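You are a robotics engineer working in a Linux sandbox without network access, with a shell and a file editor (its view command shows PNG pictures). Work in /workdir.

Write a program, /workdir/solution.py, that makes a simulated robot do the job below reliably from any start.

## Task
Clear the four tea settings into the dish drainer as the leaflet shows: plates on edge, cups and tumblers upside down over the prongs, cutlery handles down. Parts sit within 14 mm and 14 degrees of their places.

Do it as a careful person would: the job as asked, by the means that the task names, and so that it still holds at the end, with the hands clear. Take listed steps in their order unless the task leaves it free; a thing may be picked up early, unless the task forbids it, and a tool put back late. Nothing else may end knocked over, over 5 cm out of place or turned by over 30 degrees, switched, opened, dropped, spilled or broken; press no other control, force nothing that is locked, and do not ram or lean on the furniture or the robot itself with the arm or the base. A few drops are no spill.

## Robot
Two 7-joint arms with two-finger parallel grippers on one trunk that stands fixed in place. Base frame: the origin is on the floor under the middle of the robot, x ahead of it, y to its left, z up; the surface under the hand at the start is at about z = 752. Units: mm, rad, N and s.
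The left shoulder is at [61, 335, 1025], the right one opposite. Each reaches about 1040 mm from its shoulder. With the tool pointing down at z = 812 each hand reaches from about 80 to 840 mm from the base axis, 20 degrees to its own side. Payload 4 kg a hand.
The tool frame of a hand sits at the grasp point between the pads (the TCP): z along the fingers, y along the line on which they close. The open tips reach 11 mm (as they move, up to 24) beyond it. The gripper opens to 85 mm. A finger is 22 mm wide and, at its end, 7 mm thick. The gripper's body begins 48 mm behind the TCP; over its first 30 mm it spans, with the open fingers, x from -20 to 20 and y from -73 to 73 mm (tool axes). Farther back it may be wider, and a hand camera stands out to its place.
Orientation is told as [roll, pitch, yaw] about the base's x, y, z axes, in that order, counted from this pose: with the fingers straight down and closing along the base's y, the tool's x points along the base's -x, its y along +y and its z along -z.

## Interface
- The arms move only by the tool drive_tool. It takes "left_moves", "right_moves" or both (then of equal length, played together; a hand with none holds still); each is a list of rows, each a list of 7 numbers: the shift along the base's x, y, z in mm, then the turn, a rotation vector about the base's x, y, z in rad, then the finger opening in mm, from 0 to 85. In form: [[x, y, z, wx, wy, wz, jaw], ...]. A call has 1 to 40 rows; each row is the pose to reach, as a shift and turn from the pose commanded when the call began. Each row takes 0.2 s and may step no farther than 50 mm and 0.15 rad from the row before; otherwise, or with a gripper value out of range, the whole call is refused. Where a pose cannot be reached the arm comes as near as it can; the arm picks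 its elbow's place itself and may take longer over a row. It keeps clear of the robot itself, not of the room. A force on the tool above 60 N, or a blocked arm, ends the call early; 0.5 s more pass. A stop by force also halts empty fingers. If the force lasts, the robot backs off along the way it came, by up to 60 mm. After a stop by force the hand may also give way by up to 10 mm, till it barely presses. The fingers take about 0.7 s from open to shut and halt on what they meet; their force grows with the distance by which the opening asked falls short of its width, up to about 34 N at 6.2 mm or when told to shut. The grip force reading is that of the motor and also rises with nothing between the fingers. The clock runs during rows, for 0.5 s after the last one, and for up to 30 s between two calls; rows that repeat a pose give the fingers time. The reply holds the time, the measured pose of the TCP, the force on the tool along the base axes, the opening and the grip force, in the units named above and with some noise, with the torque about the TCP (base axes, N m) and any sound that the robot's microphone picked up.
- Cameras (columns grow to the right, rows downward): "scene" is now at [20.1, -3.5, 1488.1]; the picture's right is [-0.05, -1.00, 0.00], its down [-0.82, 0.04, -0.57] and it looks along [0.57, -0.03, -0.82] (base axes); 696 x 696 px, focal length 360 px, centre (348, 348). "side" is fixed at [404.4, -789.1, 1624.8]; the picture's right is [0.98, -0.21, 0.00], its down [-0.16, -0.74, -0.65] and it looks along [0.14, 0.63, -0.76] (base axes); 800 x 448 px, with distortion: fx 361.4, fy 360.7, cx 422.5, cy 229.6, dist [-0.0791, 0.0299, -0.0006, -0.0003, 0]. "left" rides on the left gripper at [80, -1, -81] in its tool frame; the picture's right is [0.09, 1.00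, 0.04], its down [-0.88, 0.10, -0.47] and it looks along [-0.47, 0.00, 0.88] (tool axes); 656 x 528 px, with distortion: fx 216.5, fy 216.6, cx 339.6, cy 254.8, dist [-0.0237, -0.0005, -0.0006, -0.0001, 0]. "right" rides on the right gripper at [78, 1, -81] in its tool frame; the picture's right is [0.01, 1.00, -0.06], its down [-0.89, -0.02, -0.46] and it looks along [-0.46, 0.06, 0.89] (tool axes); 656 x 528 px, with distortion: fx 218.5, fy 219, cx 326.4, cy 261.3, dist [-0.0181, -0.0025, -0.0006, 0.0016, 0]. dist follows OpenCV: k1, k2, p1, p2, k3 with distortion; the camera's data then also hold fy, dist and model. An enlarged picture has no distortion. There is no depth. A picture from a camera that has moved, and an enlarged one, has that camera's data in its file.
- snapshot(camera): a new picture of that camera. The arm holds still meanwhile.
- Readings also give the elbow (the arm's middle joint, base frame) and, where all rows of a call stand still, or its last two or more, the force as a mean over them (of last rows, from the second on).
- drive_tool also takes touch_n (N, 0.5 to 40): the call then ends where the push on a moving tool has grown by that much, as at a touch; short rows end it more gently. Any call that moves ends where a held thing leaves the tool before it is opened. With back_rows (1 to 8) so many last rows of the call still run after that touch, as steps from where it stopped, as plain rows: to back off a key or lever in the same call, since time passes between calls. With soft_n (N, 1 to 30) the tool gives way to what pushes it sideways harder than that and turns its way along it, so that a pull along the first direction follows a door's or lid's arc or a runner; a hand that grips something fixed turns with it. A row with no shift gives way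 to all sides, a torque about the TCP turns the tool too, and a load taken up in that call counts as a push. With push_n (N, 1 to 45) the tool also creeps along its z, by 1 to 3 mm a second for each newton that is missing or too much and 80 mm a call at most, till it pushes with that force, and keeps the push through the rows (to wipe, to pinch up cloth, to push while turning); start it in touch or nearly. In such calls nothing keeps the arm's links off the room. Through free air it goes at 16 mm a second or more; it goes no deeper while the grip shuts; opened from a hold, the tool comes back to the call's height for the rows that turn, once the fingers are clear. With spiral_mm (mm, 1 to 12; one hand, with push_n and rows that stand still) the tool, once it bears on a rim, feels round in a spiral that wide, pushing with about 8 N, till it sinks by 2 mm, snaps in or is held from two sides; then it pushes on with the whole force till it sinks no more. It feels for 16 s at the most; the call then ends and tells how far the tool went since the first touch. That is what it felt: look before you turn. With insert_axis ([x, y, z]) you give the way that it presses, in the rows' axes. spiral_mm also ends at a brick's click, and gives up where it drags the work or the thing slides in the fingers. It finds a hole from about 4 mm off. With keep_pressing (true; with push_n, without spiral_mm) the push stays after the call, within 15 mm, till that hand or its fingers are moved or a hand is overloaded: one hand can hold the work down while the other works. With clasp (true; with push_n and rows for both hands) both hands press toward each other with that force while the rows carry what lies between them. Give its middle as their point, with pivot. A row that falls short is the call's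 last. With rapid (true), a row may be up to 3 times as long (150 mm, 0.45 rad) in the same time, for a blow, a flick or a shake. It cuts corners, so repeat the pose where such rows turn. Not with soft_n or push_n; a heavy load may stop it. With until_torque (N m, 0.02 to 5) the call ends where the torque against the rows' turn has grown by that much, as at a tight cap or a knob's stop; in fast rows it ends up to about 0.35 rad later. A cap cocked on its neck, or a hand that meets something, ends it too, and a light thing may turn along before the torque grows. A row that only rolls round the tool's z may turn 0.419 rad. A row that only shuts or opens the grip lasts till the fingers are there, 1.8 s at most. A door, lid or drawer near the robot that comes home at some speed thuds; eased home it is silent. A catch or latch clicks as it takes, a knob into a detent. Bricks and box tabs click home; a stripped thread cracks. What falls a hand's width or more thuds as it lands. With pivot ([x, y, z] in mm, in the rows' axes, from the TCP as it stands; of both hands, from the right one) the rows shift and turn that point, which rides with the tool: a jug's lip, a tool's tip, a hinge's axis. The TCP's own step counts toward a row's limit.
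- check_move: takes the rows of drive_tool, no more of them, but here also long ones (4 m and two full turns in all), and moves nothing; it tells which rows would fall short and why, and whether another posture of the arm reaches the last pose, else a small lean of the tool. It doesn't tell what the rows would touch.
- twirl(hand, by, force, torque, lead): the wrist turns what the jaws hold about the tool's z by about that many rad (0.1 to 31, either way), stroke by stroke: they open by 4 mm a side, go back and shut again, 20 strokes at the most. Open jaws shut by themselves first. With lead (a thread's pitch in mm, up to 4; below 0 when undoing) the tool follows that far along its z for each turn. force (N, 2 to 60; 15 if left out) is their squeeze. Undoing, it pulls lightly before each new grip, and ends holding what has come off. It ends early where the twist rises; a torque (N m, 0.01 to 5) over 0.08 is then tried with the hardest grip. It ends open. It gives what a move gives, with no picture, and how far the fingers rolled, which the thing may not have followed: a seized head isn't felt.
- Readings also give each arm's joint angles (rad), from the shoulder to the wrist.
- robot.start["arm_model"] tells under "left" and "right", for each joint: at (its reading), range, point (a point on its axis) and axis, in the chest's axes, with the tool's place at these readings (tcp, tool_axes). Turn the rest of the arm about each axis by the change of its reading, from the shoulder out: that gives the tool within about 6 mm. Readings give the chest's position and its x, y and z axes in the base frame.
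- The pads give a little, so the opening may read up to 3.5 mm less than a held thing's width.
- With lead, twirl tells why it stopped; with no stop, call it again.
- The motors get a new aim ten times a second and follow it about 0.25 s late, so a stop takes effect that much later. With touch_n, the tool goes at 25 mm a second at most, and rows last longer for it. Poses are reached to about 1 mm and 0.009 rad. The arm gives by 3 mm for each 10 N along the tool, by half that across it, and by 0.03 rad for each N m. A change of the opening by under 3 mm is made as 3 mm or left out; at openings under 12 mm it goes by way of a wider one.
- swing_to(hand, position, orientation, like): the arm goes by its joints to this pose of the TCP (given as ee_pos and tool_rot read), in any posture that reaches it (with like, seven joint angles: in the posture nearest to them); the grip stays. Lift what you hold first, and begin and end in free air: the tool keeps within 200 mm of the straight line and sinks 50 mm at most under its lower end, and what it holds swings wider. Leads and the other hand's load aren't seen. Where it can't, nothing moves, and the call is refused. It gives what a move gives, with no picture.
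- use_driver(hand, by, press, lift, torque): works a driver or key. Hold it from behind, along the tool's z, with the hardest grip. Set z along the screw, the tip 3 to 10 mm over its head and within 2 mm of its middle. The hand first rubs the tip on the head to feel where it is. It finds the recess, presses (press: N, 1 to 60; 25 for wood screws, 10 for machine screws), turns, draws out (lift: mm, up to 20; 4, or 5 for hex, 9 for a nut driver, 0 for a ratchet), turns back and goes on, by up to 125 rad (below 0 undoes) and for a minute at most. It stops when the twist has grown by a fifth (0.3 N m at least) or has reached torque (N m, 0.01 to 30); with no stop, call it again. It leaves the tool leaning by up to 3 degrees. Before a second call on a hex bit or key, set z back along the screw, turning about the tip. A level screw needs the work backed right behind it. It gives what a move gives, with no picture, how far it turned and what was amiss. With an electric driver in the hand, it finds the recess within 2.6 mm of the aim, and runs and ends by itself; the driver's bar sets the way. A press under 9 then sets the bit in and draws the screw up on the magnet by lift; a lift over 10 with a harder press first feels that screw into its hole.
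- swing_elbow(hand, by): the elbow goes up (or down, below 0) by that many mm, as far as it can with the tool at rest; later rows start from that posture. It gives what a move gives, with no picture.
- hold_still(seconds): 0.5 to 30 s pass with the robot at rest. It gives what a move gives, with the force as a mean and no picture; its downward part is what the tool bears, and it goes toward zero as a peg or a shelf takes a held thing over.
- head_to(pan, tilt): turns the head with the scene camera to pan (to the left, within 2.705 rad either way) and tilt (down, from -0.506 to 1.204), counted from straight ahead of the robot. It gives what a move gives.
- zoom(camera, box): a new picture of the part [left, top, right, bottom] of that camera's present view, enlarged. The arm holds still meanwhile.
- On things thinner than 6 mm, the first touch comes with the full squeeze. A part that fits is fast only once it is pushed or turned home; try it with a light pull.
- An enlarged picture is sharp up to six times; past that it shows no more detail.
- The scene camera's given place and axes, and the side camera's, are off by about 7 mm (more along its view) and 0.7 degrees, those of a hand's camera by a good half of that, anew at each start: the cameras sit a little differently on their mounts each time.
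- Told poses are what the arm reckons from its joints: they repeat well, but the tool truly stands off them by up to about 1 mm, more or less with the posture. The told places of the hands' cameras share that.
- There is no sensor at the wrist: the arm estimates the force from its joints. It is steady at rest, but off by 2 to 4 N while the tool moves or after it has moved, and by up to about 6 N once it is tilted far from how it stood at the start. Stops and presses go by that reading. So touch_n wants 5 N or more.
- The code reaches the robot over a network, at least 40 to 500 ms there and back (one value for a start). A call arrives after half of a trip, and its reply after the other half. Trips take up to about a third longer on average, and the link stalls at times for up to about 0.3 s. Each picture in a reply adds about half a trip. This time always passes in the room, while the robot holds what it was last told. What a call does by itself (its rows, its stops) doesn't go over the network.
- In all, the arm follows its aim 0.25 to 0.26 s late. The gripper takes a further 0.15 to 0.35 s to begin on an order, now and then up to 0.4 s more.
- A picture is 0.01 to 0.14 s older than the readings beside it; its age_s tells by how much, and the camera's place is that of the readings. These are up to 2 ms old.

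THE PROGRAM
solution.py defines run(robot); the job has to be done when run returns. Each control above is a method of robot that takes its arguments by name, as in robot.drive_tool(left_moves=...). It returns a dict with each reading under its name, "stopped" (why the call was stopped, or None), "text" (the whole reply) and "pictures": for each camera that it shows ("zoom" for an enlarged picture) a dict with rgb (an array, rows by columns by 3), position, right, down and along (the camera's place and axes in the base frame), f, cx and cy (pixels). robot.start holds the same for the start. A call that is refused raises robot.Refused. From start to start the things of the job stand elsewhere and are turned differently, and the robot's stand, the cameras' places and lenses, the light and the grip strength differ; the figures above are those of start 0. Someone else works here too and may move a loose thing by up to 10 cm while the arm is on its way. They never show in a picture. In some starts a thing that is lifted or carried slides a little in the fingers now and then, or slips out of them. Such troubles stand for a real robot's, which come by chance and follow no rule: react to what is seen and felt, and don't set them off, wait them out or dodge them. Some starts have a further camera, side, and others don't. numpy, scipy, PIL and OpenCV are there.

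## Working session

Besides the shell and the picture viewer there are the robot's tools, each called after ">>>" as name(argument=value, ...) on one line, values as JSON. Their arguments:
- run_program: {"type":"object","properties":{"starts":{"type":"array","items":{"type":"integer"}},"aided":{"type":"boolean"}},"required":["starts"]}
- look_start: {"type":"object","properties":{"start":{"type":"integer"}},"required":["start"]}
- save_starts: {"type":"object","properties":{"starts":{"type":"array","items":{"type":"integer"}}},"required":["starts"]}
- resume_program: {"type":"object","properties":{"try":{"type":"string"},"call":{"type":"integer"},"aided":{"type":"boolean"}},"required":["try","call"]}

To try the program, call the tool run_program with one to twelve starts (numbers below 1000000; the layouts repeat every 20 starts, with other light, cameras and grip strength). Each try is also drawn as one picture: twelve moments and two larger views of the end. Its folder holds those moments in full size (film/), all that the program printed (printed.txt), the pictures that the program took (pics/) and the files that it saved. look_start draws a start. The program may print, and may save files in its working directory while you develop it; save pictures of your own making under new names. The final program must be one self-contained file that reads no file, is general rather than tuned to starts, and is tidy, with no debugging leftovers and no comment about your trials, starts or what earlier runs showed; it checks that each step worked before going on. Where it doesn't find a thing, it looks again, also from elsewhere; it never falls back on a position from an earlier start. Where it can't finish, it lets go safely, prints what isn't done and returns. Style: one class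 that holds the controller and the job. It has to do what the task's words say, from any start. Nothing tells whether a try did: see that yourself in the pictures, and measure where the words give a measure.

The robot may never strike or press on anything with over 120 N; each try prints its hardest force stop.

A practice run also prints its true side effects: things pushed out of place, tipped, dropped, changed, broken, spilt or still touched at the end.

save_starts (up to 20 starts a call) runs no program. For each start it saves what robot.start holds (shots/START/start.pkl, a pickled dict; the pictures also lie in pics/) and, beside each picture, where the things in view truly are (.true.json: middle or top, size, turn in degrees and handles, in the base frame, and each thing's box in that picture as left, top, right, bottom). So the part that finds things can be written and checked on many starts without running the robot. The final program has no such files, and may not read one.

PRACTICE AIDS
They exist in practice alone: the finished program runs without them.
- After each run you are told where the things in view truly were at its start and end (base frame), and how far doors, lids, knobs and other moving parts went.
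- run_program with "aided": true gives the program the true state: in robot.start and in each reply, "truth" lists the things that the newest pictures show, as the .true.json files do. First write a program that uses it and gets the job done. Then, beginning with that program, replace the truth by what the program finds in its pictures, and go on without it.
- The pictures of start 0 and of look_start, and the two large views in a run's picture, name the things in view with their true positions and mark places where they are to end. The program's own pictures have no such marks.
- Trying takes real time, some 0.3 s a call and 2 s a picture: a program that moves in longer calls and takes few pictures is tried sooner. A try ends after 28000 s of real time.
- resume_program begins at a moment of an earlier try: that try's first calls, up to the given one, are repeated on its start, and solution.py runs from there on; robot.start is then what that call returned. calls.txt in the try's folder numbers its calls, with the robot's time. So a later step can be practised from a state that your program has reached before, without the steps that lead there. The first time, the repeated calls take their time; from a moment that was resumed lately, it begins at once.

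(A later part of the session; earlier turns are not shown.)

```bash
cd /workdir; cat src/c_see.py src/d_match.py
```

```text
    # -------------------------------------------------------------------- pictures

    @staticmethod
    def told_pose(picture):
        rotation = np.column_stack([picture["right"], picture["down"], picture["along"]])
        return pose(picture["position"], Rotation.from_matrix(rotation).as_matrix())

    def view_of(self, camera, picture, told=None):
        told = self.told_pose(picture) if told is None else told
        return Record(camera=camera, rgb=picture["rgb"].astype(np.float32), told=told,
                      pose=told @ self.camera_error[camera], distortion=picture.get("dist", (0, 0, 0, 0, 0)),
                      focal=np.array([picture["f"], picture.get("fy", picture["f"])]),
                      centre=np.array([picture["cx"], picture["cy"]]) - 0.5, maps={},
                      arms=[self.body_balls(hand, self.joints(hand)[None], loaded=False) for hand in HANDS])

    @staticmethod
    def project(view, points):
        local = (points - view.pose[:3, 3]) @ view.pose[:3, :3]
        flat = np.clip(local[..., :2] / np.maximum(local[..., 2:], 1.0), -2, 2)
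        if any(view.distortion):
            k1, k2, p1, p2, k3 = view.distortion
            x, y = flat[..., 0], flat[..., 1]
            r = np.minimum(x * x + y * y, 3.5)
            gain = 1 + r * (k1 + r * (k2 + r * k3))
            flat = np.stack([x * gain + 2 * p1 * x * y + p2 * (r + 2 * x * x),
                             y * gain + 2 * p2 * x * y + p1 * (r + 2 * y * y)], -1)
        return flat * view.focal + view.centre

    @staticmethod
    def depth(view, points):
        return (points - view.pose[:3, 3]) @ view.pose[:3, 2]

    def sample(self, view, image, points):
        """The values that an image of this view has at a table of points."""
        pixels = self.project(view, points).astype(np.float32)
        return cv2.remap(image, pixels, None, cv2.INTER_LINEAR, borderMode=cv2.BORDER_REPLICATE)

    def zoom(self, camera, box):
        reply = self.robot.zoom(camera=camera, box=[int(edge) for edge in box])
        self.seen = reply.get("truth", [])  # DEBUG
        self.keep_view(camera, reply["pictures"]["zoom"])  # DEBUG
        return self.view_of(camera, reply["pictures"]["zoom"])

    def look(self, camera, points=None, margin=0.0):
        """A new view: enlarged on the points and a margin round them, or else the whole picture."""
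        if points is not None:
            told = self.tool(camera) @ self.mount[camera] if camera in HANDS else None
            whole = self.view_of(camera, self.lens[camera], told)
            around = margin * np.r_[whole.pose[:3, :3].T, -whole.pose[:3, :3].T]
            pixels = self.project(whole, (np.reshape(points, (-1, 1, 3)) + around).reshape(-1, 3))
            size = np.array(whole.rgb.shape[1::-1])
            low, high = np.clip(pixels.min(0), 0, size), np.clip(pixels.max(0), 0, size)
            if (high - low).min() > 12:
                return self.zoom(camera, (*low, *high))
        self.lens[camera] = self.robot.snapshot(camera=camera)["pictures"][camera]
        return self.view_of(camera, self.lens[camera])

    def survey(self):
        """One sharp view of the whole table from the head, pieced together, with the arms always aside alike."""
        for hand in self.inner_first():
            self.travel(self.aside.setdefault(hand, self.plan_parking(hand, PARKING[1])))
        view = self.view_of("scene", self.lens["scene"])
        height, width = view.rgb.shape[:2]
        side, top = width // 4, height // 2 - width // 4
        view.focal, view.centre = 4 * view.focal, 4 * (view.centre - (0, top))
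        view.rgb, view.distortion = np.zeros((8 * side, 16 * side, 3), np.float32), ()
        for x, y in product(range(0, 4 * side, side), (top, top + side)):
            self.paste(self.zoom("scene", (x, y, x + side, y + side)), view)
        self.prepare(view)
        return view

    @staticmethod
    def paste(part, whole):
        gain = whole.focal / part.focal
        cv2.warpAffine(part.rgb, np.c_[np.diag(gain), whole.centre - gain * part.centre], whole.rgb.shape[1::-1],
                       whole.rgb, borderMode=cv2.BORDER_TRANSPARENT)

    @staticmethod
    def grid(frame, half_x, half_y, step):
        x, y = np.meshgrid(np.arange(-half_x, half_x + 1e-6, step), np.arange(-half_y, half_y + 1e-6, step))
        return carry(frame, np.stack([x, y, 0 * x], -1))

    # ------------------------------------------------------- finding the drainer

    @staticmethod
    def holes():
        return np.array([(u, v, HOLE_TOP) for v in HOLE_V.values() for u in HOLE_U])

    def darkness(self, view, grid, step):
        """How much darker a hole-sized disc is than the ring round it, at each point of a grid."""
        shade = np.log(self.sample(view, view.rgb, grid).mean(2) + 25)
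        size = int(14 / step)
        apart = step * np.hypot(*np.ogrid[-size:size + 1, -size:size + 1])
        disc, ring = (apart < 6.5).astype(np.float32), ((apart > 11) & (apart < 14)).astype(np.uint8)
        return cv2.erode(cv2.blur(shade, (3, 3)), ring) - cv2.filter2D(shade, -1, disc / disc.sum())

    def match_holes(self, view, frame, reach, angles):
        """The best match of the eight holes in a level plane: its strength, its angle and the holes' places."""
        step = 1.5
        grid = self.grid(frame, reach + 90, reach + 60, step)
        dark = np.clip(cv2.dilate(self.darkness(view, grid, step), np.ones((3, 3))), 0, 0.5)
        dark = cv2.GaussianBlur(dark, (0, 0), 1)
        matches = []
        for angle, size in product(angles, (0.95, 0.98, 1.01, 1.04)):
            pattern = size * (self.holes() - self.holes().mean(0)) @ turn(EZ, angle).T
            total = sum(np.roll(dark, -np.round(hole[1::-1] / step).astype(int), (0, 1)) for hole in pattern)
            best = np.unravel_index(np.argmax(total), total.shape)
            matches.append((total[best] / 8, angle, grid[best] + pattern @ frame[:3, :3].T))
        return max(matches, key=lambda match: match[0])

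    def hole_middle(self, view, guess):
        """The middle of the round rim near the guess, or None where no whole rim shows."""
        rays = np.array([heading(a) for a in np.arange(48) * 7.5 * DEG])
        radii = np.arange(4, 13.5, 0.1)
        for _ in range(2):
            shade = self.sample(view, view.rgb, guess + rays[:, None] * radii[:, None]).mean(2)
            rim = rays[:, :2] * radii[np.argmax(ndimage.gaussian_filter1d(shade, 3, order=1), 1), None]
            circle = least_squares(lambda c: length(rim - c[:2], axis=1) - c[2], (0, 0, HOLE_RADIUS),
                                   loss="cauchy", f_scale=0.4)
            guess = guess + np.r_[circle.x[:2], 0]
        whole = np.mean(np.abs(circle.fun) < 0.6) > 0.7 and abs(circle.x[2] - HOLE_RADIUS) < 1.2
        return guess if whole else None

    def sight_holes(self, view):
        """The holes of the cutlery block that a view shows, and their pixels."""
        frame = self.rack @ pose(self.scale * self.holes().mean(0))
        middles = [self.hole_middle(view, guess) for guess in self.match_holes(view, frame, 35, (0,))[2]]
        shown = [k for k, middle in enumerate(middles) if middle is not None]
        if len(shown) < 6:
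            return []
        return [(view, self.holes()[shown], self.project(view, np.array([middles[k] for k in shown])))]

    def adjust(self, sightings):
        """Fits the drainer's place and size and the cameras' mounting errors to the sightings of the holes."""
        cameras = list(self.camera_error)
        spread = np.concatenate([[30, 30, 12, 0.1, 0.04]] + [np.repeat([4, 0.007], 3) * (1 if c in HANDS else 2)
                                                             for c in cameras])
        first = np.r_[self.rack[:3, 3], np.arctan2(self.rack[1, 0], self.rack[0, 0]), 1, np.zeros(18)]

        def misfit(x):
            values = first + x * spread
            self.rack, self.table, self.scale = pose(values[:3], turn(EZ, values[3])), values[2], values[4]
            for camera, error in zip(cameras, values[5:].reshape(-1, 6)):
                self.camera_error[camera] = nudged(np.eye(4), error)
            errors = [0.3 * x]
            for view, holes, pixels in sightings:
                view.pose = view.told @ self.camera_error[view.camera]
                points = carry(self.rack, self.scale * holes)
                distance = length(points.mean(0) - view.pose[:3, 3])
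                errors.append(((self.project(view, points) - pixels) * distance / view.focal).ravel())
            return np.concatenate(errors)

        errors = misfit(least_squares(misfit, np.zeros(23), loss="soft_l1").x)
        return np.sqrt(np.mean(errors[23:] ** 2))

    def find_drainer(self):
        """Finds the drainer roughly, from the head, and returns the sighting."""
        frame = pose((480, 110, ROUGH_TABLE + HOLE_TOP), turn(EZ, -90 * DEG))
        for pan, reach in ((0.0, 190), (0.2, 300), (-0.2, 300)):
            self.state.update(self.robot.head_to(pan=pan, tilt=0.95))
            self.look("scene")
            view = self.look("scene", self.grid(frame, reach + 90, reach + 60, 30))
            strength, angle, holes = self.match_holes(view, frame, reach, np.arange(-30, 31, 2) * DEG)
            rotation = turn(EZ, angle - 90 * DEG)
            self.rack = pose(holes.mean(0) - rotation @ self.holes().mean(0), rotation)
            sightings = self.sight_holes(view)
            if sightings:
                self.adjust(sightings)
                return sightings
        raise RuntimeError("the dish drainer is not in sight")

    def viewpoint(self, hand, target, distance, rotation, sight=(0.0, -0.1)):
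        """The tool pose with this rotation from which the hand's camera shows the target so far right and down."""
        return pose(target - rotation @ carry(self.mount[hand], distance * np.r_[sight, 1]), rotation)

    def calibrate(self):
        """Looks at the cutlery block from several sides with each hand."""
        sightings = self.find_drainer()
        for hand in HANDS:
            count = len(sightings)
            for spin, lean, bearing, distance in ((0, 25, 0, 300), (50, 38, -60, 230), (100, 12, 0, 210),
                                                  (150, 30, 40, 260), (100, 30, 0, 300), (20, 20, -30, 250)):
                if len(sightings) == count + 4:
                    break
                target = carry(self.rack, self.scale * self.holes().mean(0))
                outward = unit((target - self.arm[hand].points[0]) * [1, 1, 0])
                ways, costs = [], []
                for more_spin, more_lean, part in product((0, -25, 25), (0, 10, 20), (1, 0.5, 0)):
                    hinge = np.cross(turn(EZ, SIDE[hand] * bearing * part * DEG) @ outward, EZ)
                    rotation = (turn(hinge, (lean + more_lean) * DEG)
                                @ turn(EZ, SIDE[hand] * (spin + more_spin) * DEG) @ DOWN)
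                    ways.append([self.viewpoint(hand, target, distance, rotation)])
                    costs.append(abs(more_spin) / 25 + more_lean / 10 + 2 * (1 - part))
                low = self.hand_gap(hand, np.array(ways)[:, 0], self.jaw[hand], self.solids()) < 40
                plan = self.choose(hand, ways, np.where(low, np.inf, costs))
                if plan:
                    self.travel(plan)
                    self.drive(hand, self.aim[hand], rest=2)
                    sightings += self.sight_holes(self.look(hand, carry(self.rack, self.scale * self.holes()), 40))
                    self.adjust(sightings)
            self.park(hand)
            if len(sightings) < count + 3:
                raise RuntimeError(f"the {hand} camera does not see the cutlery block")
        if self.adjust(sightings) > 1.0:
            raise RuntimeError("the views of the cutlery block do not agree")
        for view, holes, _ in sightings:
            between = carry(self.rack, self.scale * (holes + [14, 0, 0]))
            self.grey[view.camera] = np.median(self.sample(view, view.rgb, between[None])[0], 0)
        return sightings

    def find_leaflet(self):
        """Finds the bright card behind the drainer, so that the arms keep clear of it."""
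        view = self.look("scene")
        shade = cv2.dilate(np.log(view.rgb.mean(2) + 25), np.ones((3, 3)))
        places = self.grid(pose(self.rack[:3, 3] + (270, -100, 0)), 110, 200, 8).reshape(-1, 1, 3)
        frames = pose(places, turn(EZ, np.arange(-21, 22, 3) * DEG) @ turn(EY, 30 * DEG)).reshape(-1, 4, 4)
        inside, outside = ([(0, y, margin) for y in range(-190, 191, 38)]
                           + [(0, y, z) for y in (margin - 210, 210 - margin) for z in (40, 80, 120, 160)]
                           for margin in (12, -12))
        bright, dark = (self.sample(view, shade, carry(frames, points)) for points in (inside, outside))
        frame = frames[np.argmax(np.clip(bright - dark, 0, 0.6).mean(1))]
        self.furniture = [self.box(frame, (-8, -222, 0), (200, 222, 310))]
        self.log("leaflet", frame[:3, 3], np.arctan2(-frame[0, 1], frame[1, 1]) / DEG)  # DEBUG

    # ------------------------------------------------------------ matching outlines

    def prepare(self, view):
        """Adds to a view its maps of colour, of edge directions and of how far it sees past the arms."""
        smooth = cv2.GaussianBlur(view.rgb, (0, 0), 1.1)
        grey = self.grey[view.camera]
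        red, green, blue = np.moveaxis(np.log(smooth * (grey.mean() / grey) + 8), 2, 0)
        bluish = np.clip((blue - red - 0.12) / 0.15, 0, 1) * np.clip((green - red) / 0.06, 0, 1)
        yellow = np.clip((green - blue - 0.45) / 0.25, 0, 1) * np.clip((0.55 - red + green) / 0.15, 0, 1)
        level = cv2.blur(smooth, (25, 25)) + 30
        dx, dy = (cv2.Sobel(smooth, -1, *order, scale=1 / 8) / level for order in ((1, 0), (0, 1)))
        doubled = np.dstack([(dx * dx - dy * dy).mean(2), (2 * dx * dy).mean(2)])
        power = length(doubled, axis=2)
        floor = 4 * np.median(power) + 1e-4
        view.maps = {"plate": bluish, "cup": bluish, "tumbler": yellow,
                     "fork": 1 - bluish, "spoon": 1 - bluish, "drainer": 1 - bluish,
                     "edges": doubled / (cv2.dilate(power, np.ones((5, 5))) + floor)[..., None]}
        view.open = np.full(power.shape, 1e4, np.float32)
        points, radii = np.concatenate([arm[0][0] for arm in view.arms]), np.concatenate([arm[1] for arm in view.arms])
        depths, pixels = self.depth(view, points), self.project(view, points).astype(int)
        for k in np.argsort(-depths):
            if depths[k] > 2 * radii[k]:
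                size = int((radii[k] + 1) * view.focal[0] / depths[k])
                cv2.circle(view.open, pixels[k].tolist(), size, float(depths[k]), -1)
        view.clear = view.open.copy()

    @staticmethod
    def edge_map(view, blur):
        """The edge directions of a view, spread over about this many pixels."""
        blur = 2 ** (round(2 * np.log2(np.clip(blur, 0.7, 16))) / 2)
        if blur not in view.maps:
            spread = cv2.GaussianBlur(view.maps["edges"], (0, 0), blur) * np.float32(np.hypot(blur, 1))
            view.maps[blur] = spread / np.sqrt(0.6 + 0.4 * (spread ** 2).sum(2, keepdims=True))
        return view.maps[blur]

    def contours(self, kind, poses, eye):
        """In a thing's own frame, the lines where it shows edges to an eye and points where it shows its colour."""
        eye = np.einsum("nij,ni->nj", poses[:, :3, :3], eye - poses[:, :3, 3]) / self.scale
        if kind in CUTLERY:
            _, beside, above = unit(eye * [0, 1, 1]).T[..., None, None]
            spine = edge_of(kind) * [1, 0, 1]
            across = edge_of(kind) * EY * np.sign(above) - 1.1 * beside * EZ
            head = [(spine + part * across)[:, -5:] * (np.abs(above) > 0.3) for part in (-0.75, -0.39, 0.39, 0.75)]
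            head.append(np.stack(head, 1)[:, :, 0])
            if kind == "spoon":
                sight = unit(carry(inverse(BOWL), eye))[:, None]
                level = unit(np.cross(sight, EZ))
                down = np.cross(sight, level)
                angles = np.arccos(0.6 / np.maximum(0.6, -down[..., 2:])) * np.linspace(-1, 1, 9)[:, None]
                head = [carry(BOWL, np.cos(angles) * down + np.sin(angles) * level)]
            return [spine + across, spine - across] + head, spine[None, 2:-5]
        if kind == "drainer":
            lines = [hole + HOLE_RADIUS * heading(np.arange(13) * 30 * DEG) for hole in self.holes()]
            for (left, near, _), (right, far, z) in (BLOCK, TRAY):
                corners = np.array([(left, near, z), (right, near, z), (right, far, z), (left, far, z)])
                lines += list(np.linspace(corners, np.roll(corners, 1, 0), 16, axis=1))
            return [line[None] for line in lines], self.holes()[None] + 14 * EX
        shape, (x, y, z) = ROUND[kind], eye.T
        mouth, foot = np.array(shape.mouth), np.array(shape.foot)
        side = np.arccos(np.clip((foot[0] + (mouth[0] - foot[0]) * z / mouth[1]) / np.hypot(x, y), -1, 1))

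        def arc(circle, span, count):
            angles = np.arctan2(y, x)[:, None] + span[:, None] * np.linspace(-1, 1, count)
            return circle[0] * heading(angles) + circle[1] * EZ

        rim = np.where(z > mouth[1], np.pi, side)
        walls = np.stack([arc(circle, side, 2) for circle in np.linspace(foot, mouth, 8)], 2)
        walls *= (np.sin(side) > 0.01)[:, None, None, None]
        lines = [arc(mouth, rim, 29), arc(foot, np.where(z < 0, np.pi, side), 25), walls[:, 0], walls[:, 1]]
        lines += [arc(ring, np.pi * (z > mouth[1] + 0.3 * np.hypot(x, y)), 25) for ring in shape.rings]
        if kind == "plate":
            return lines, arc((52, 12), rim, 20)
        skin = [arc(foot + part * (mouth - foot), 0.7 * side, 5) for part in (0.2, 0.5, 0.8)]
        return lines, np.concatenate(skin + [arc(mouth - (1.1, 0.3), rim, 12)], 1)

    def in_sight(self, view, kind, points):
        """The pixels of a table of points, and which of them nothing hides."""
        pixels = self.project(view, points).astype(np.float32)
        shown = cv2.remap(view.clear, pixels, None, cv2.INTER_NEAREST) > np.maximum(self.depth(view, points), 1)
        if kind in CUTLERY:
            local = carry(inverse(self.rack), points) / self.scale
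            shown &= ((local < BLOCK[0]) | (local > BLOCK[1] - 4)).any(2)
        return pixels, shown

    @staticmethod
    def alignment(edges, directions):
        """From 1 where edges run along these directions in a picture to -1 where they cross them."""
        dx, dy = np.moveaxis(unit(directions), -1, 0)
        return -edges[..., 0] * (dx * dx - dy * dy) - edges[..., 1] * 2 * dx * dy

    def wrong_end(self, view, kind, poses):
        """Counts the points of a thing's white ring that show the colour of its other end, and all those in sight."""
        if kind not in WHITE_RING:
            return np.zeros((2, len(poses)))
        radius, top, bottom, least = WHITE_RING[kind]
        slope = np.einsum("ni,ni->n", poses[:, :3, 2], unit(view.pose[:3, 3] - carry(poses, (top + bottom) / 2 * EZ)))
        ring = radius * heading(np.arange(12) * 30 * DEG) + np.where(slope > 0, top, bottom)[:, None, None] * EZ
        pixels, shown = self.in_sight(view, kind, carry(poses, self.scale * ring))
        blue = cv2.remap(view.maps[kind], pixels, None, cv2.INTER_LINEAR)
        shown &= np.abs(slope[:, None]) > least
        return (np.abs(blue - (slope[:, None] < 0)) * shown).sum(1), shown.sum(1)

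    def trace(self, view, kind, poses, lines, blur):
        """For each piece of some lines on a thing: how well an edge runs along it, its weight in sight and in all."""
        points = np.concatenate(lines, 1)
        joined = np.concatenate([np.arange(line.shape[1]) > 0 for line in lines])[1:]
        pixels, shown = self.in_sight(view, kind, carry(poses, self.scale * points))
        middles, steps = (pixels[:, 1:] + pixels[:, :-1]) / 2, np.diff(pixels, axis=1)
        density = view.focal[0] / length(poses[:, :3, 3] - view.pose[:3, 3], axis=1).mean()
        edges = cv2.remap(self.edge_map(view, blur * density), middles, None, cv2.INTER_LINEAR)
        weight = joined * length(steps, axis=2) / density
        if kind in CUTLERY:
            weight = weight * (1 + CROSS * np.abs(unit(np.diff(points, axis=1))[..., 1]))
        return self.alignment(edges, steps), weight * (shown[:, 1:] & shown[:, :-1]), weight

    def match(self, views, kind, poses, blur=1.0):
        """For each pose of a thing: how well its edges and its colours show, and how much of it is in sight."""
        sums = np.zeros((7, len(poses)))
        blanks = [np.linspace(*ends, 4)[None] * (1, side, 1) for ends in BLANKS.get(kind, ()) for side in (1, -1)]
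        for view in views:
            lines, skin = self.contours(kind, poses, view.pose[:3, 3])
            aligned, shown, weight = self.trace(view, kind, poses, lines, blur)
            pixels, clear = self.in_sight(view, kind, carry(poses, self.scale * skin))
            colour = cv2.remap(view.maps[kind], pixels, None, cv2.INTER_LINEAR)
            parts = (aligned * shown, shown, weight, colour * clear, clear)
            sums += [*(part.sum(1) for part in parts), *self.wrong_end(view, kind, poses)]
            if "unchanged" in view.maps:
                sums[5:] += (cv2.remap(view.maps["unchanged"], pixels, None, cv2.INTER_LINEAR) * clear).sum(1), clear.sum(1)
            if blanks:
                aligned, shown, _ = self.trace(view, kind, poses, blanks, blur)
                sums[0] -= VOID * (np.maximum(aligned, 0) * shown).sum(1) * (np.abs(poses[:, 2, 0]) < 0.8)
        sums[2] += 1e-6
        edge, colour, wrong = sums[0] / (0.75 * sums[1] + 0.25 * sums[2]), *(sums[3::2] / (sums[4::2] + 1))
        return Record(score=edge * (0.3 + 0.7 * np.sqrt(colour)) * (1 - 0.7 * wrong ** 2), shown=sums[1] / sums[2])

    def fit(self, views, kind, seeds, freedom, blur=3.0, stiffness=0.005):
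        """The pose that matches best near the seeds, at a cost that grows with the freedom it uses."""
        seeds, pivot = np.reshape(seeds, (-1, 4, 4)), freedom.pivot
        changes, count, reach = np.zeros((len(seeds), 6)), 14 * np.count_nonzero(freedom.spread), 1.0
        while reach * blur > 0.125:
            draws = self.random.normal(size=(len(seeds), max(count, 200 // len(seeds)), 6))
            draws *= reach * self.random.choice([0.0, 0.3, 0.8], draws.shape) * (freedom.spread > 0)
            draws[:, 0] = 0
            draws = (draws + changes[:, None]).reshape(-1, 6)
            tried = nudged(np.eye(4), draws * freedom.spread) @ inverse(pivot)
            tried = np.repeat(seeds @ pivot, len(draws) // len(seeds), 0) @ tried
            scores = self.match(views, kind, tried, max(0.5, reach * blur)).score - STIFF * (draws ** 2).sum(1)
            scores = scores.reshape(len(seeds), -1)
            order = np.argsort(-scores.max(1))[:max(1, int(0.75 * len(seeds)))]
            best = order * scores.shape[1] + scores.argmax(1)[order]
            seeds, changes, reach = seeds[order], draws[best], 0.78 * reach
        return tried[best[0]]

    def outline(self, view, thing):
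        lines = self.contours(thing.kind, thing.pose[None], view.pose[:3, 3])[0]
        return [self.project(view, carry(thing.pose, self.scale * line[0])).astype(np.int32) for line in lines]

    @staticmethod
    def pixels_across(view, point, width):
        return int(width * view.focal[0] / length(point - view.pose[:3, 3])) + 1

    def mask(self, views, thing, also_behind=()):
        """Marks what the other things hide of this one, or all that they cover while its place is unknown."""
        for view in views:
            if not view.maps:
                self.prepare(view)
            view.clear, eye = view.open.copy(), view.pose[:3, 3]
            distance = np.inf if thing.pose is None else length(self.middle(thing) - eye)
            for other in self.things:
                if other is thing or other.pose is None or self.depth(view, self.middle(other)) < 40:
                    continue
                lies_under = other.kind == "plate" and abs(other.pose[2, 2]) > 0.9 and thing.kind in CUTLERY
                if lies_under or (length(self.middle(other) - eye) > distance and other.kind not in also_behind):
                    continue
                lines = self.outline(view, other)
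                border = np.r_[lines[0], lines[1][::-1]] if other.kind in CUTLERY else cv2.convexHull(np.vstack(lines))
                cv2.fillPoly(view.clear, [border], 0)
                cv2.polylines(view.clear, [border], True, 0, self.pixels_across(view, self.middle(other), 3))

    def middle(self, thing):
        return carry(thing.pose, self.scale * middle_of(thing.kind))

    def spot_handle(self, views, cup):
        """Turns a cup's pose about its axis to where the views so far show its handle: a blue bar with two edges."""
        spun = cup.pose @ pose(rotation=turn(EZ, np.arange(144) * 2.5 * DEG))
        points, body = carry(spun, self.scale * HANDLE), self.solids_of("cup", cup.pose)[:1]
        self.mask(views, cup, also_behind=("plate", "cup"))
        for view in views:
            for line in self.outline(view, cup):
                cv2.polylines(view.clear, [line], False, 0, self.pixels_across(view, self.middle(cup), 2.5))
            sight = unit(view.pose[:3, 3] - points)
            across = unit(np.cross(np.gradient(points, axis=1), sight))
            pixels, shown = self.in_sight(view, "cup", points)
            shown &= self.gap(points[:, :, None] + sight[:, :, None] * np.arange(3, 70, 2)[:, None], 0, body) > 0
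            blue, *beside = (self.sample(view, view.maps["cup"], points + k * across) for k in (0, -6, 6))
            edge_map = self.edge_map(view, self.pixels_across(view, self.middle(cup), 0.6))
            edges = sum(self.sample(view, edge_map, points + k * across) for k in (-2.8, 2.8))
            signs = ((blue - 0.5) * (1 - np.minimum(*beside))
                     + 0.3 * (blue * self.alignment(edges, np.gradient(pixels, axis=1)) - 0.4))
            cup.votes = 0.85 * cup.votes + (signs * shown).mean(1)
        best = np.argmax(ndimage.gaussian_filter1d(cup.votes, 1.5, mode="wrap"))
        cup.pose, cup.votes = spun[best], np.roll(cup.votes, -best)
```

```bash
cd /workdir; cat src/e_find.py
```

```text
    # ------------------------------------------------------------ finding the things

    def freedom(self, kind, frame, shifts, turns, pivot=None):
        """The shifts and turns open to a thing at this pose: about a pivot, or else its middle and the base's axes."""
        pivot = pose(carry(frame, self.scale * middle_of(kind))) if pivot is None else pivot
        return Record(pivot=inverse(frame) @ pivot, spread=np.r_[shifts, turns])

    def candidates(self, views, thing, poses, count):
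        """The best few of many rough poses, each fitted to the views."""
        self.mask(views, thing)
        kind, poses = thing.kind, poses.reshape(-1, 4, 4)
        if not len(poses):
            return []
        blur = 2.0 if kind in CUTLERY else 3.0
        scores = np.concatenate([self.match(views, kind, part, blur).score
                                 for part in np.array_split(poses, len(poses) // 1500 + 1)])
        marks = carry(poses, [(-20, 0, 0), (20, 0, 0)] if kind in CUTLERY else [(0, 0, 0), (0, 0, 40)])
        found = []
        while len(found) < count and scores.max() > 0.15:
            best = np.argmax(scores)
            found.append(self.fit(views, kind, poses[best], self.freedom(kind, poses[best], (4, 4, 0), (0, 0, 0.07)), 2))
            scores[length(marks - marks[best], axis=2).max(1) < (7 if kind in CUTLERY else 14)] = 0
        return found

    def assign(self, views, things, found, least=FOUND):
        """Gives the things the free candidate poses that match best, each hiding what it covers from the next."""
        while True:
            offers = []
            for thing in {thing.kind: thing for thing in things if thing.pose is None and found[thing.kind]}.values():
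                self.mask(views, thing)
                poses = np.array(found[thing.kind])
                room = self.gap(carry(poses, self.scale * middle_of(thing.kind)[None]), 0, self.solids())
                scores = self.match(views, thing.kind, poses, 1.2).score * (room > 12 * (thing.kind in VESSELS))
                offers.append((scores.max(), thing, poses[np.argmax(scores)]))
            score, thing, place = max(offers, key=lambda offer: offer[0], default=(0, None, None))
            if score < least:
                return
            thing.pose, thing.votes = place, 0.0
            if thing.kind == "cup":
                self.spot_handle(views, thing)
            self.report("found", thing, score)  # DEBUG

    def forget(self, thing):
        thing.last, thing.pose, thing.place, thing.picker = self.middle(thing), None, None, None

    def unseen(self, kinds):
        return [thing for thing in self.things if thing.kind in kinds and thing.pose is None and thing.last is None]

    def look_from_above(self, hand, target, distance, margin, sight=(0.0, -0.1)):
        """A view of a target from a hand that has gone over it, by choice without hiding it from the head."""
        self.empty(hand)
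        hinge = np.cross(target - self.arm[hand].points[0], EZ)
        options = list(product((0, 15, 30, 45), (0, 70), range(0, 360, 20)))
        ways = np.array([self.viewpoint(hand, target, distance + more,
                                        turn(hinge, lean * DEG) @ turn(EZ, spin * DEG) @ DOWN, sight)
                         for lean, more, spin in options])
        beam = self.ring(pose(target, axes(self.lens["scene"]["position"] - target, EY)), 0, 20, 0, 600)
        costs = np.array(options) @ [0.06, 0.03, 0] + (self.hand_gap(hand, ways, 85, [beam]) < 0)
        free = self.hand_gap(hand, ways, 85, self.solids()) > 35
        self.travel(required(self.choose(hand, ways[:, None], np.where(free, costs, np.inf)),
                             f"the {hand} hand can't get over the place to be looked at"))
        self.drive(hand, self.aim[hand], rest=3)
        return self.look(hand, target, margin)

    def nearer_hand(self, point):
        return "left" if point[1] > 0 else "right"

    def refit(self, views, thing, freedom, others=None, trust=0.06):
        """Moves a thing to the best match near its pose or near other rough ones; tells whether there is one."""
        self.mask(views, thing)
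        fitted = [self.fit(views, thing.kind, [thing.pose] * (1 if others is None else 4), freedom)]
        if others is not None:
            others = others.reshape(-1, 4, 4)
            seeds = others[np.argsort(-self.match(views, thing.kind, others, 1.5).score)[:5]]
            fitted.append(self.fit(views, thing.kind, seeds, freedom, 1.5))
        scores = self.match(views, thing.kind, np.array(fitted)).score - trust * np.arange(len(fitted))
        old = thing.pose  # DEBUG
        if scores.max() > FOUND:
            thing.pose = fitted[np.argmax(scores)]
            if thing.kind == "cup":
                self.spot_handle(views, thing)
        self.report("refit" if others is None else "FIT", thing, scores.max(), "d", difference(old @ pose(middle_of(thing.kind)), thing.pose @ pose(middle_of(thing.kind))) / [1, 1, 1, DEG, DEG, DEG], *([] if others is None else [np.argmax(scores)] + ["%.2f" % self.match([v], thing.kind, thing.pose[None]).score[0] for v in views]))  # DEBUG
        return scores.max() > FOUND

    def review(self, views, target):
        """Corrects the places of the target and of the things in good view near it; forgets those that are gone."""
        near = [thing for thing in self.things if self.is_waiting(thing) and thing is not target
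                and length(self.middle(thing) - views[0].pose[:3, 3]) < (380 if thing.kind in ROUND else 330)]
        for thing in near + [target] * (target.pose is not None):
            self.mask(views, thing)
            if thing is target or self.match(views, thing.kind, thing.pose[None]).shown[0] > 0.7:
                spin = 0.05 * (thing.kind in CUTLERY or abs(thing.pose[2, 2]) < 0.9)
                if not self.refit(views, thing, self.freedom(thing.kind, thing.pose, (5, 5, 0), (0, 0, spin))):
                    self.forget(thing)

    def find_crockery(self, survey):
        """Finds the plates, cups and tumblers that stand on either side of the drainer."""
        found = {kind: [] for kind in ROUND}
        for side in (-1, 1):
            places = self.grid(self.rack @ pose((side * 440, 0, 0)), 230, 310, 5)
            for thing in {thing.kind: thing for thing in self.unseen(ROUND)}.values():
                found[thing.kind] += self.candidates([survey], thing, pose(places), 7)
            self.assign([survey], self.unseen(ROUND), found)

    def find_cutlery(self, plate):
        """Looks closely at a plate for the pieces of cutlery that have not been seen yet."""
        centre = self.middle(plate)
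        hand = self.nearer_hand(centre)
        view = self.look_from_above(hand, centre, 210, 85)
        self.review([self.look(hand, centre + SIDE[hand] * 80 * EY, 190)], plate)
        if plate.pose is None:
            return
        spins = plate.pose @ pose(rotation=turn(EZ, np.arange(0, 360, 3) * DEG))[:, None]
        offsets = np.array(list(product(np.arange(-12, 13, 4), np.arange(-40, 41, 2.5), [0])))
        pieces = list({thing.kind: thing for thing in self.unseen(CUTLERY)}.values())
        found = {piece.kind: self.candidates([view], piece, spins @ pose(
            offsets + self.scale * HEIGHT_ON_PLATE[piece.kind] * EZ, turn(EY, 2 * DEG)), 4) for piece in pieces}
        self.assign([view], pieces, found)

    def mark_changes(self, survey, kind):
        """Takes out of a survey's maps the bare table and the empty drainer, as the first survey shows them."""
        now, before = (cv2.GaussianBlur(view.rgb, (0, 0), 1.8) for view in (survey, self.first_survey))
        exposure = np.median((now[::8, ::8] + 1) / (before[::8, ::8] + 1), (0, 1))
        now, before = np.log(now + 30), np.log(before * exposure + 30)
        shade = ndimage.median_filter((now - before)[4::8, 4::8], (13, 13, 1))
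        before += cv2.resize(shade, before.shape[1::-1]) * (kind in CUTLERY)
        change = np.maximum(now - cv2.dilate(before, None), cv2.erode(before, None) - now).max(2)
        change = np.maximum(np.clip(change / 0.05 - 1, 0, 1), self.first_survey.clear < 5e3)
        change = cv2.dilate(change, np.ones((7, 7)))
        survey.maps.update({kind: survey.maps[kind] * change, "edges": survey.maps["edges"] * change[..., None],
                            "unchanged": 1 - change})

    def resting_poses(self, view, kind, places):
        """Rough poses of a thing that lies level at one of these places, where the view shows its colour."""
        if kind in CUTLERY:
            rests = pose(HEIGHT_ASTRAY * EZ, turn(EZ, np.arange(2, 360, 5) * DEG))
            probes, slack = np.outer((-50, -30, -10, 10, 30), EX), 4
        else:
            radius, height = self.scale * np.array(ROUND[kind].mouth)
            lying = pose((-height / 2, 0, radius - 1), turn(EY, 90 * DEG))
            rests = np.r_[[np.eye(4)], pose(rotation=turn(EZ, np.arange(0, 180, 10) * DEG)) @ lying]
            rests = rests if kind in VESSELS else pose(np.outer((0, 33, 66, 100), EZ))
            probes, slack = middle_of(kind) + 0.7 * radius * heading(np.arange(4) * 90 * DEG), 24
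        size = self.pixels_across(view, places.mean((0, 1)), slack)
        colour = cv2.dilate(view.maps[kind] * (view.clear > 5e3), np.ones((size, size)))
        poses = [moved(rest, places[np.mean([self.sample(view, colour, places + probe)
                                             for probe in carry(rest, probes)], 0) > 0.7]) for rest in rests]
        return np.concatenate(poses + [self.places(kind)[:, 0]])

    def rolled(self, kind, poses, angle):
        centre = pose(self.scale * middle_of(kind))
        return poses @ centre @ pose(rotation=turn(EX, angle)) @ inverse(centre)

    def settle(self, views, kind, rough):
        """The poses, any way up and at any height and tilt, that fit a rough one from the first view best."""
        centre, sight = pose(self.scale * middle_of(kind)), unit(views[0].pose[:3, 3] - rough[:3, 3])
        tilts = np.arange(-4, 5) * 0.13
        turns = ([0], tilts, tilts / 2) if kind in CUTLERY else (tilts, tilts, [0])
        tried = rough @ centre @ nudged(np.eye(4), np.array(list(product([0], [0], [0], *turns)))) @ inverse(centre)
        tried = moved(tried[:, None], np.outer(np.arange(-20, 90, 4), sight)).reshape(-1, 4, 4)
        spread = (0.08, 0.08, 0.05 * (kind in CUTLERY))
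        for roll in range(0, 360, 90 if kind in CUTLERY else 180):
            poses = self.rolled(kind, tried, roll * DEG)
            seeds = poses[np.argsort(-self.match(views, kind, poses, 1.6).score)[:5]]
            yield self.fit(views, kind, seeds, self.freedom(kind, seeds[0], (4, 4, 4), spread, seeds[0] @ centre), 2)

    def search_in(self, views, thing, places):
        """Looks closely, from three sides, at what resembles a thing most in the first view round these places."""
        kind, finds = thing.kind, []
        self.mask(views, thing)
        found = np.array(self.candidates(views[:1], thing, self.resting_poses(views[0], kind, places), 8))
        promise = self.match(views, kind, found, 1.5).score if len(found) else np.zeros(1)
        self.log("SEARCH", kind, self.nview, promise * 100)  # DEBUG
        while promise.max() > 0.3 and len(finds) < 3 and all(score < SURE for score, _, _ in finds):
            rough = found[np.argmax(promise)]
            near = length(found[:, :3, 3] - rough[:3, 3], axis=1) < 40
            target = carry(rough, self.scale * middle_of(kind))
            close = [self.look_from_above(self.nearer_hand(target), target, 210, 100, sight) for sight in SIGHTS]
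            self.review(close, thing)
            self.mask(views + close, thing)
            poses = [fine for k in np.argsort(-promise * near)[:min(2, near.sum())]
                     for fine in self.settle(views + close, kind, found[k])]
            finds.append((self.match(views + close, kind, np.array(poses), 1.2).score.max(), views + close, poses))
            self.log("  examined", self.nview, target, 100 * self.match(views + close, kind, np.array(poses), 1.2).score)  # DEBUG
            promise[near] = 0
        for _, seen_in, poses in sorted(finds, key=lambda find: -find[0]):
            self.assign(seen_in, [thing], {kind: poses}, FOUND if kind in CUTLERY else SURE)

    def search_around(self, survey, thing, spot):
        view = self.look_from_above(self.nearer_hand(spot), spot + 20 * EZ, 240, 160)
        self.search_in([view, survey], thing, self.grid(pose(spot), 120, 120, 4))

    def search(self, thing):
        """Looks for a thing from the head, then from a hand over its last place and all over the table."""
        survey, table = self.survey(), self.rack @ pose((0, 80, 0))
        spots = [spot for spot in self.grid(table, 525, 200, 200).reshape(-1, 3)
                 if self.gap(spot[None] + 30 * EZ, 0, self.furniture) > 60]
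        if thing.last is not None:
            self.mark_changes(survey, thing.kind)
            spots = sorted(spots + [np.r_[thing.last[:2], self.table]], key=lambda spot: length(spot - thing.last))
        self.attempt(self.search_in, [survey], thing, self.grid(table, 640, 290, 4))
        for spot in spots:
            if thing.pose is None:
                self.attempt(self.search_around, survey, thing, spot)
        if thing.pose is None:
            thing.tries += TRIES // 2
            raise RuntimeError(f"a {thing.kind} is nowhere to be seen")

    @staticmethod
    def is_waiting(thing):
        return thing.pose is not None and thing.place is None

    def is_in_drainer(self, thing):
        return bool(np.all(np.abs(carry(inverse(self.rack), self.middle(thing)))[:2] < self.scale * TRAY[1, :2]))

    def check_drainer(self, hand):
        """Looks whether the drainer still stands where it did, and follows it with its load if it does not."""
        drainer = Record(kind="drainer", pose=self.rack)
        corners = carry(self.rack, list(product(*TRAY.T)))
        views = [self.look("scene", corners, 100)]
        self.mask(views, drainer)
        before = self.match(views, "drainer", self.rack[None], 2.0)
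        self.log("  drainer %.2f %.2f" % (before.score[0], before.shown[0]))  # DEBUG
        if before.score[0] > SURE:
            return
        views.append(self.look(hand, corners, 100))
        changes = product(*[np.arange(-108, 109, 4)] * 2, [0], [0], [0], np.arange(-24, 25, 2) * DEG)
        found = self.candidates(views, drainer, nudged(self.rack, np.array(list(changes))), 3)
        scores = self.match(views, "drainer", np.array([self.rack] + found)).score
        self.log("  drainer search", scores * 100)  # DEBUG
        if scores.max() > max(FOUND, scores[0] + 0.2):
            shift = found[np.argmax(scores) - 1] @ inverse(self.rack)
            self.rack = shift @ self.rack
            for thing in self.things:
                if thing.place is not None:
                    thing.pose = shift @ thing.pose
            raise RuntimeError("the drainer has been moved")

    def take_bearings(self):
        """Finds the drainer and the things, and sets the head's camera right by what the hands saw."""
        for hand in HANDS:
            self.park(hand)
        sightings = self.calibrate()
        self.find_leaflet()
        self.first_survey = self.survey()
        self.find_crockery(self.first_survey)
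        self.mask([self.first_survey], Record(kind="drainer", pose=None))
        rough = [(thing, self.middle(thing)) for thing in self.things if thing.pose is not None]
        for plate in self.things:
            if plate.kind == "plate" and plate.pose is not None:
                self.find_cutlery(plate)
        view = self.view_of("scene", self.lens["scene"])
        for thing, point in rough:
            if thing.pose is not None and 0 < length(self.middle(thing) - point) < 20:
                fine = carry(inverse(self.rack), self.middle(thing)) / self.scale
                sightings.append((view, fine[None], self.project(view, point[None])))
        misfit = self.adjust(sightings)
        self.log("rack", self.rack[:3, 3], self.scale, "misfit %.2f" % misfit, len(sightings))  # DEBUG
```

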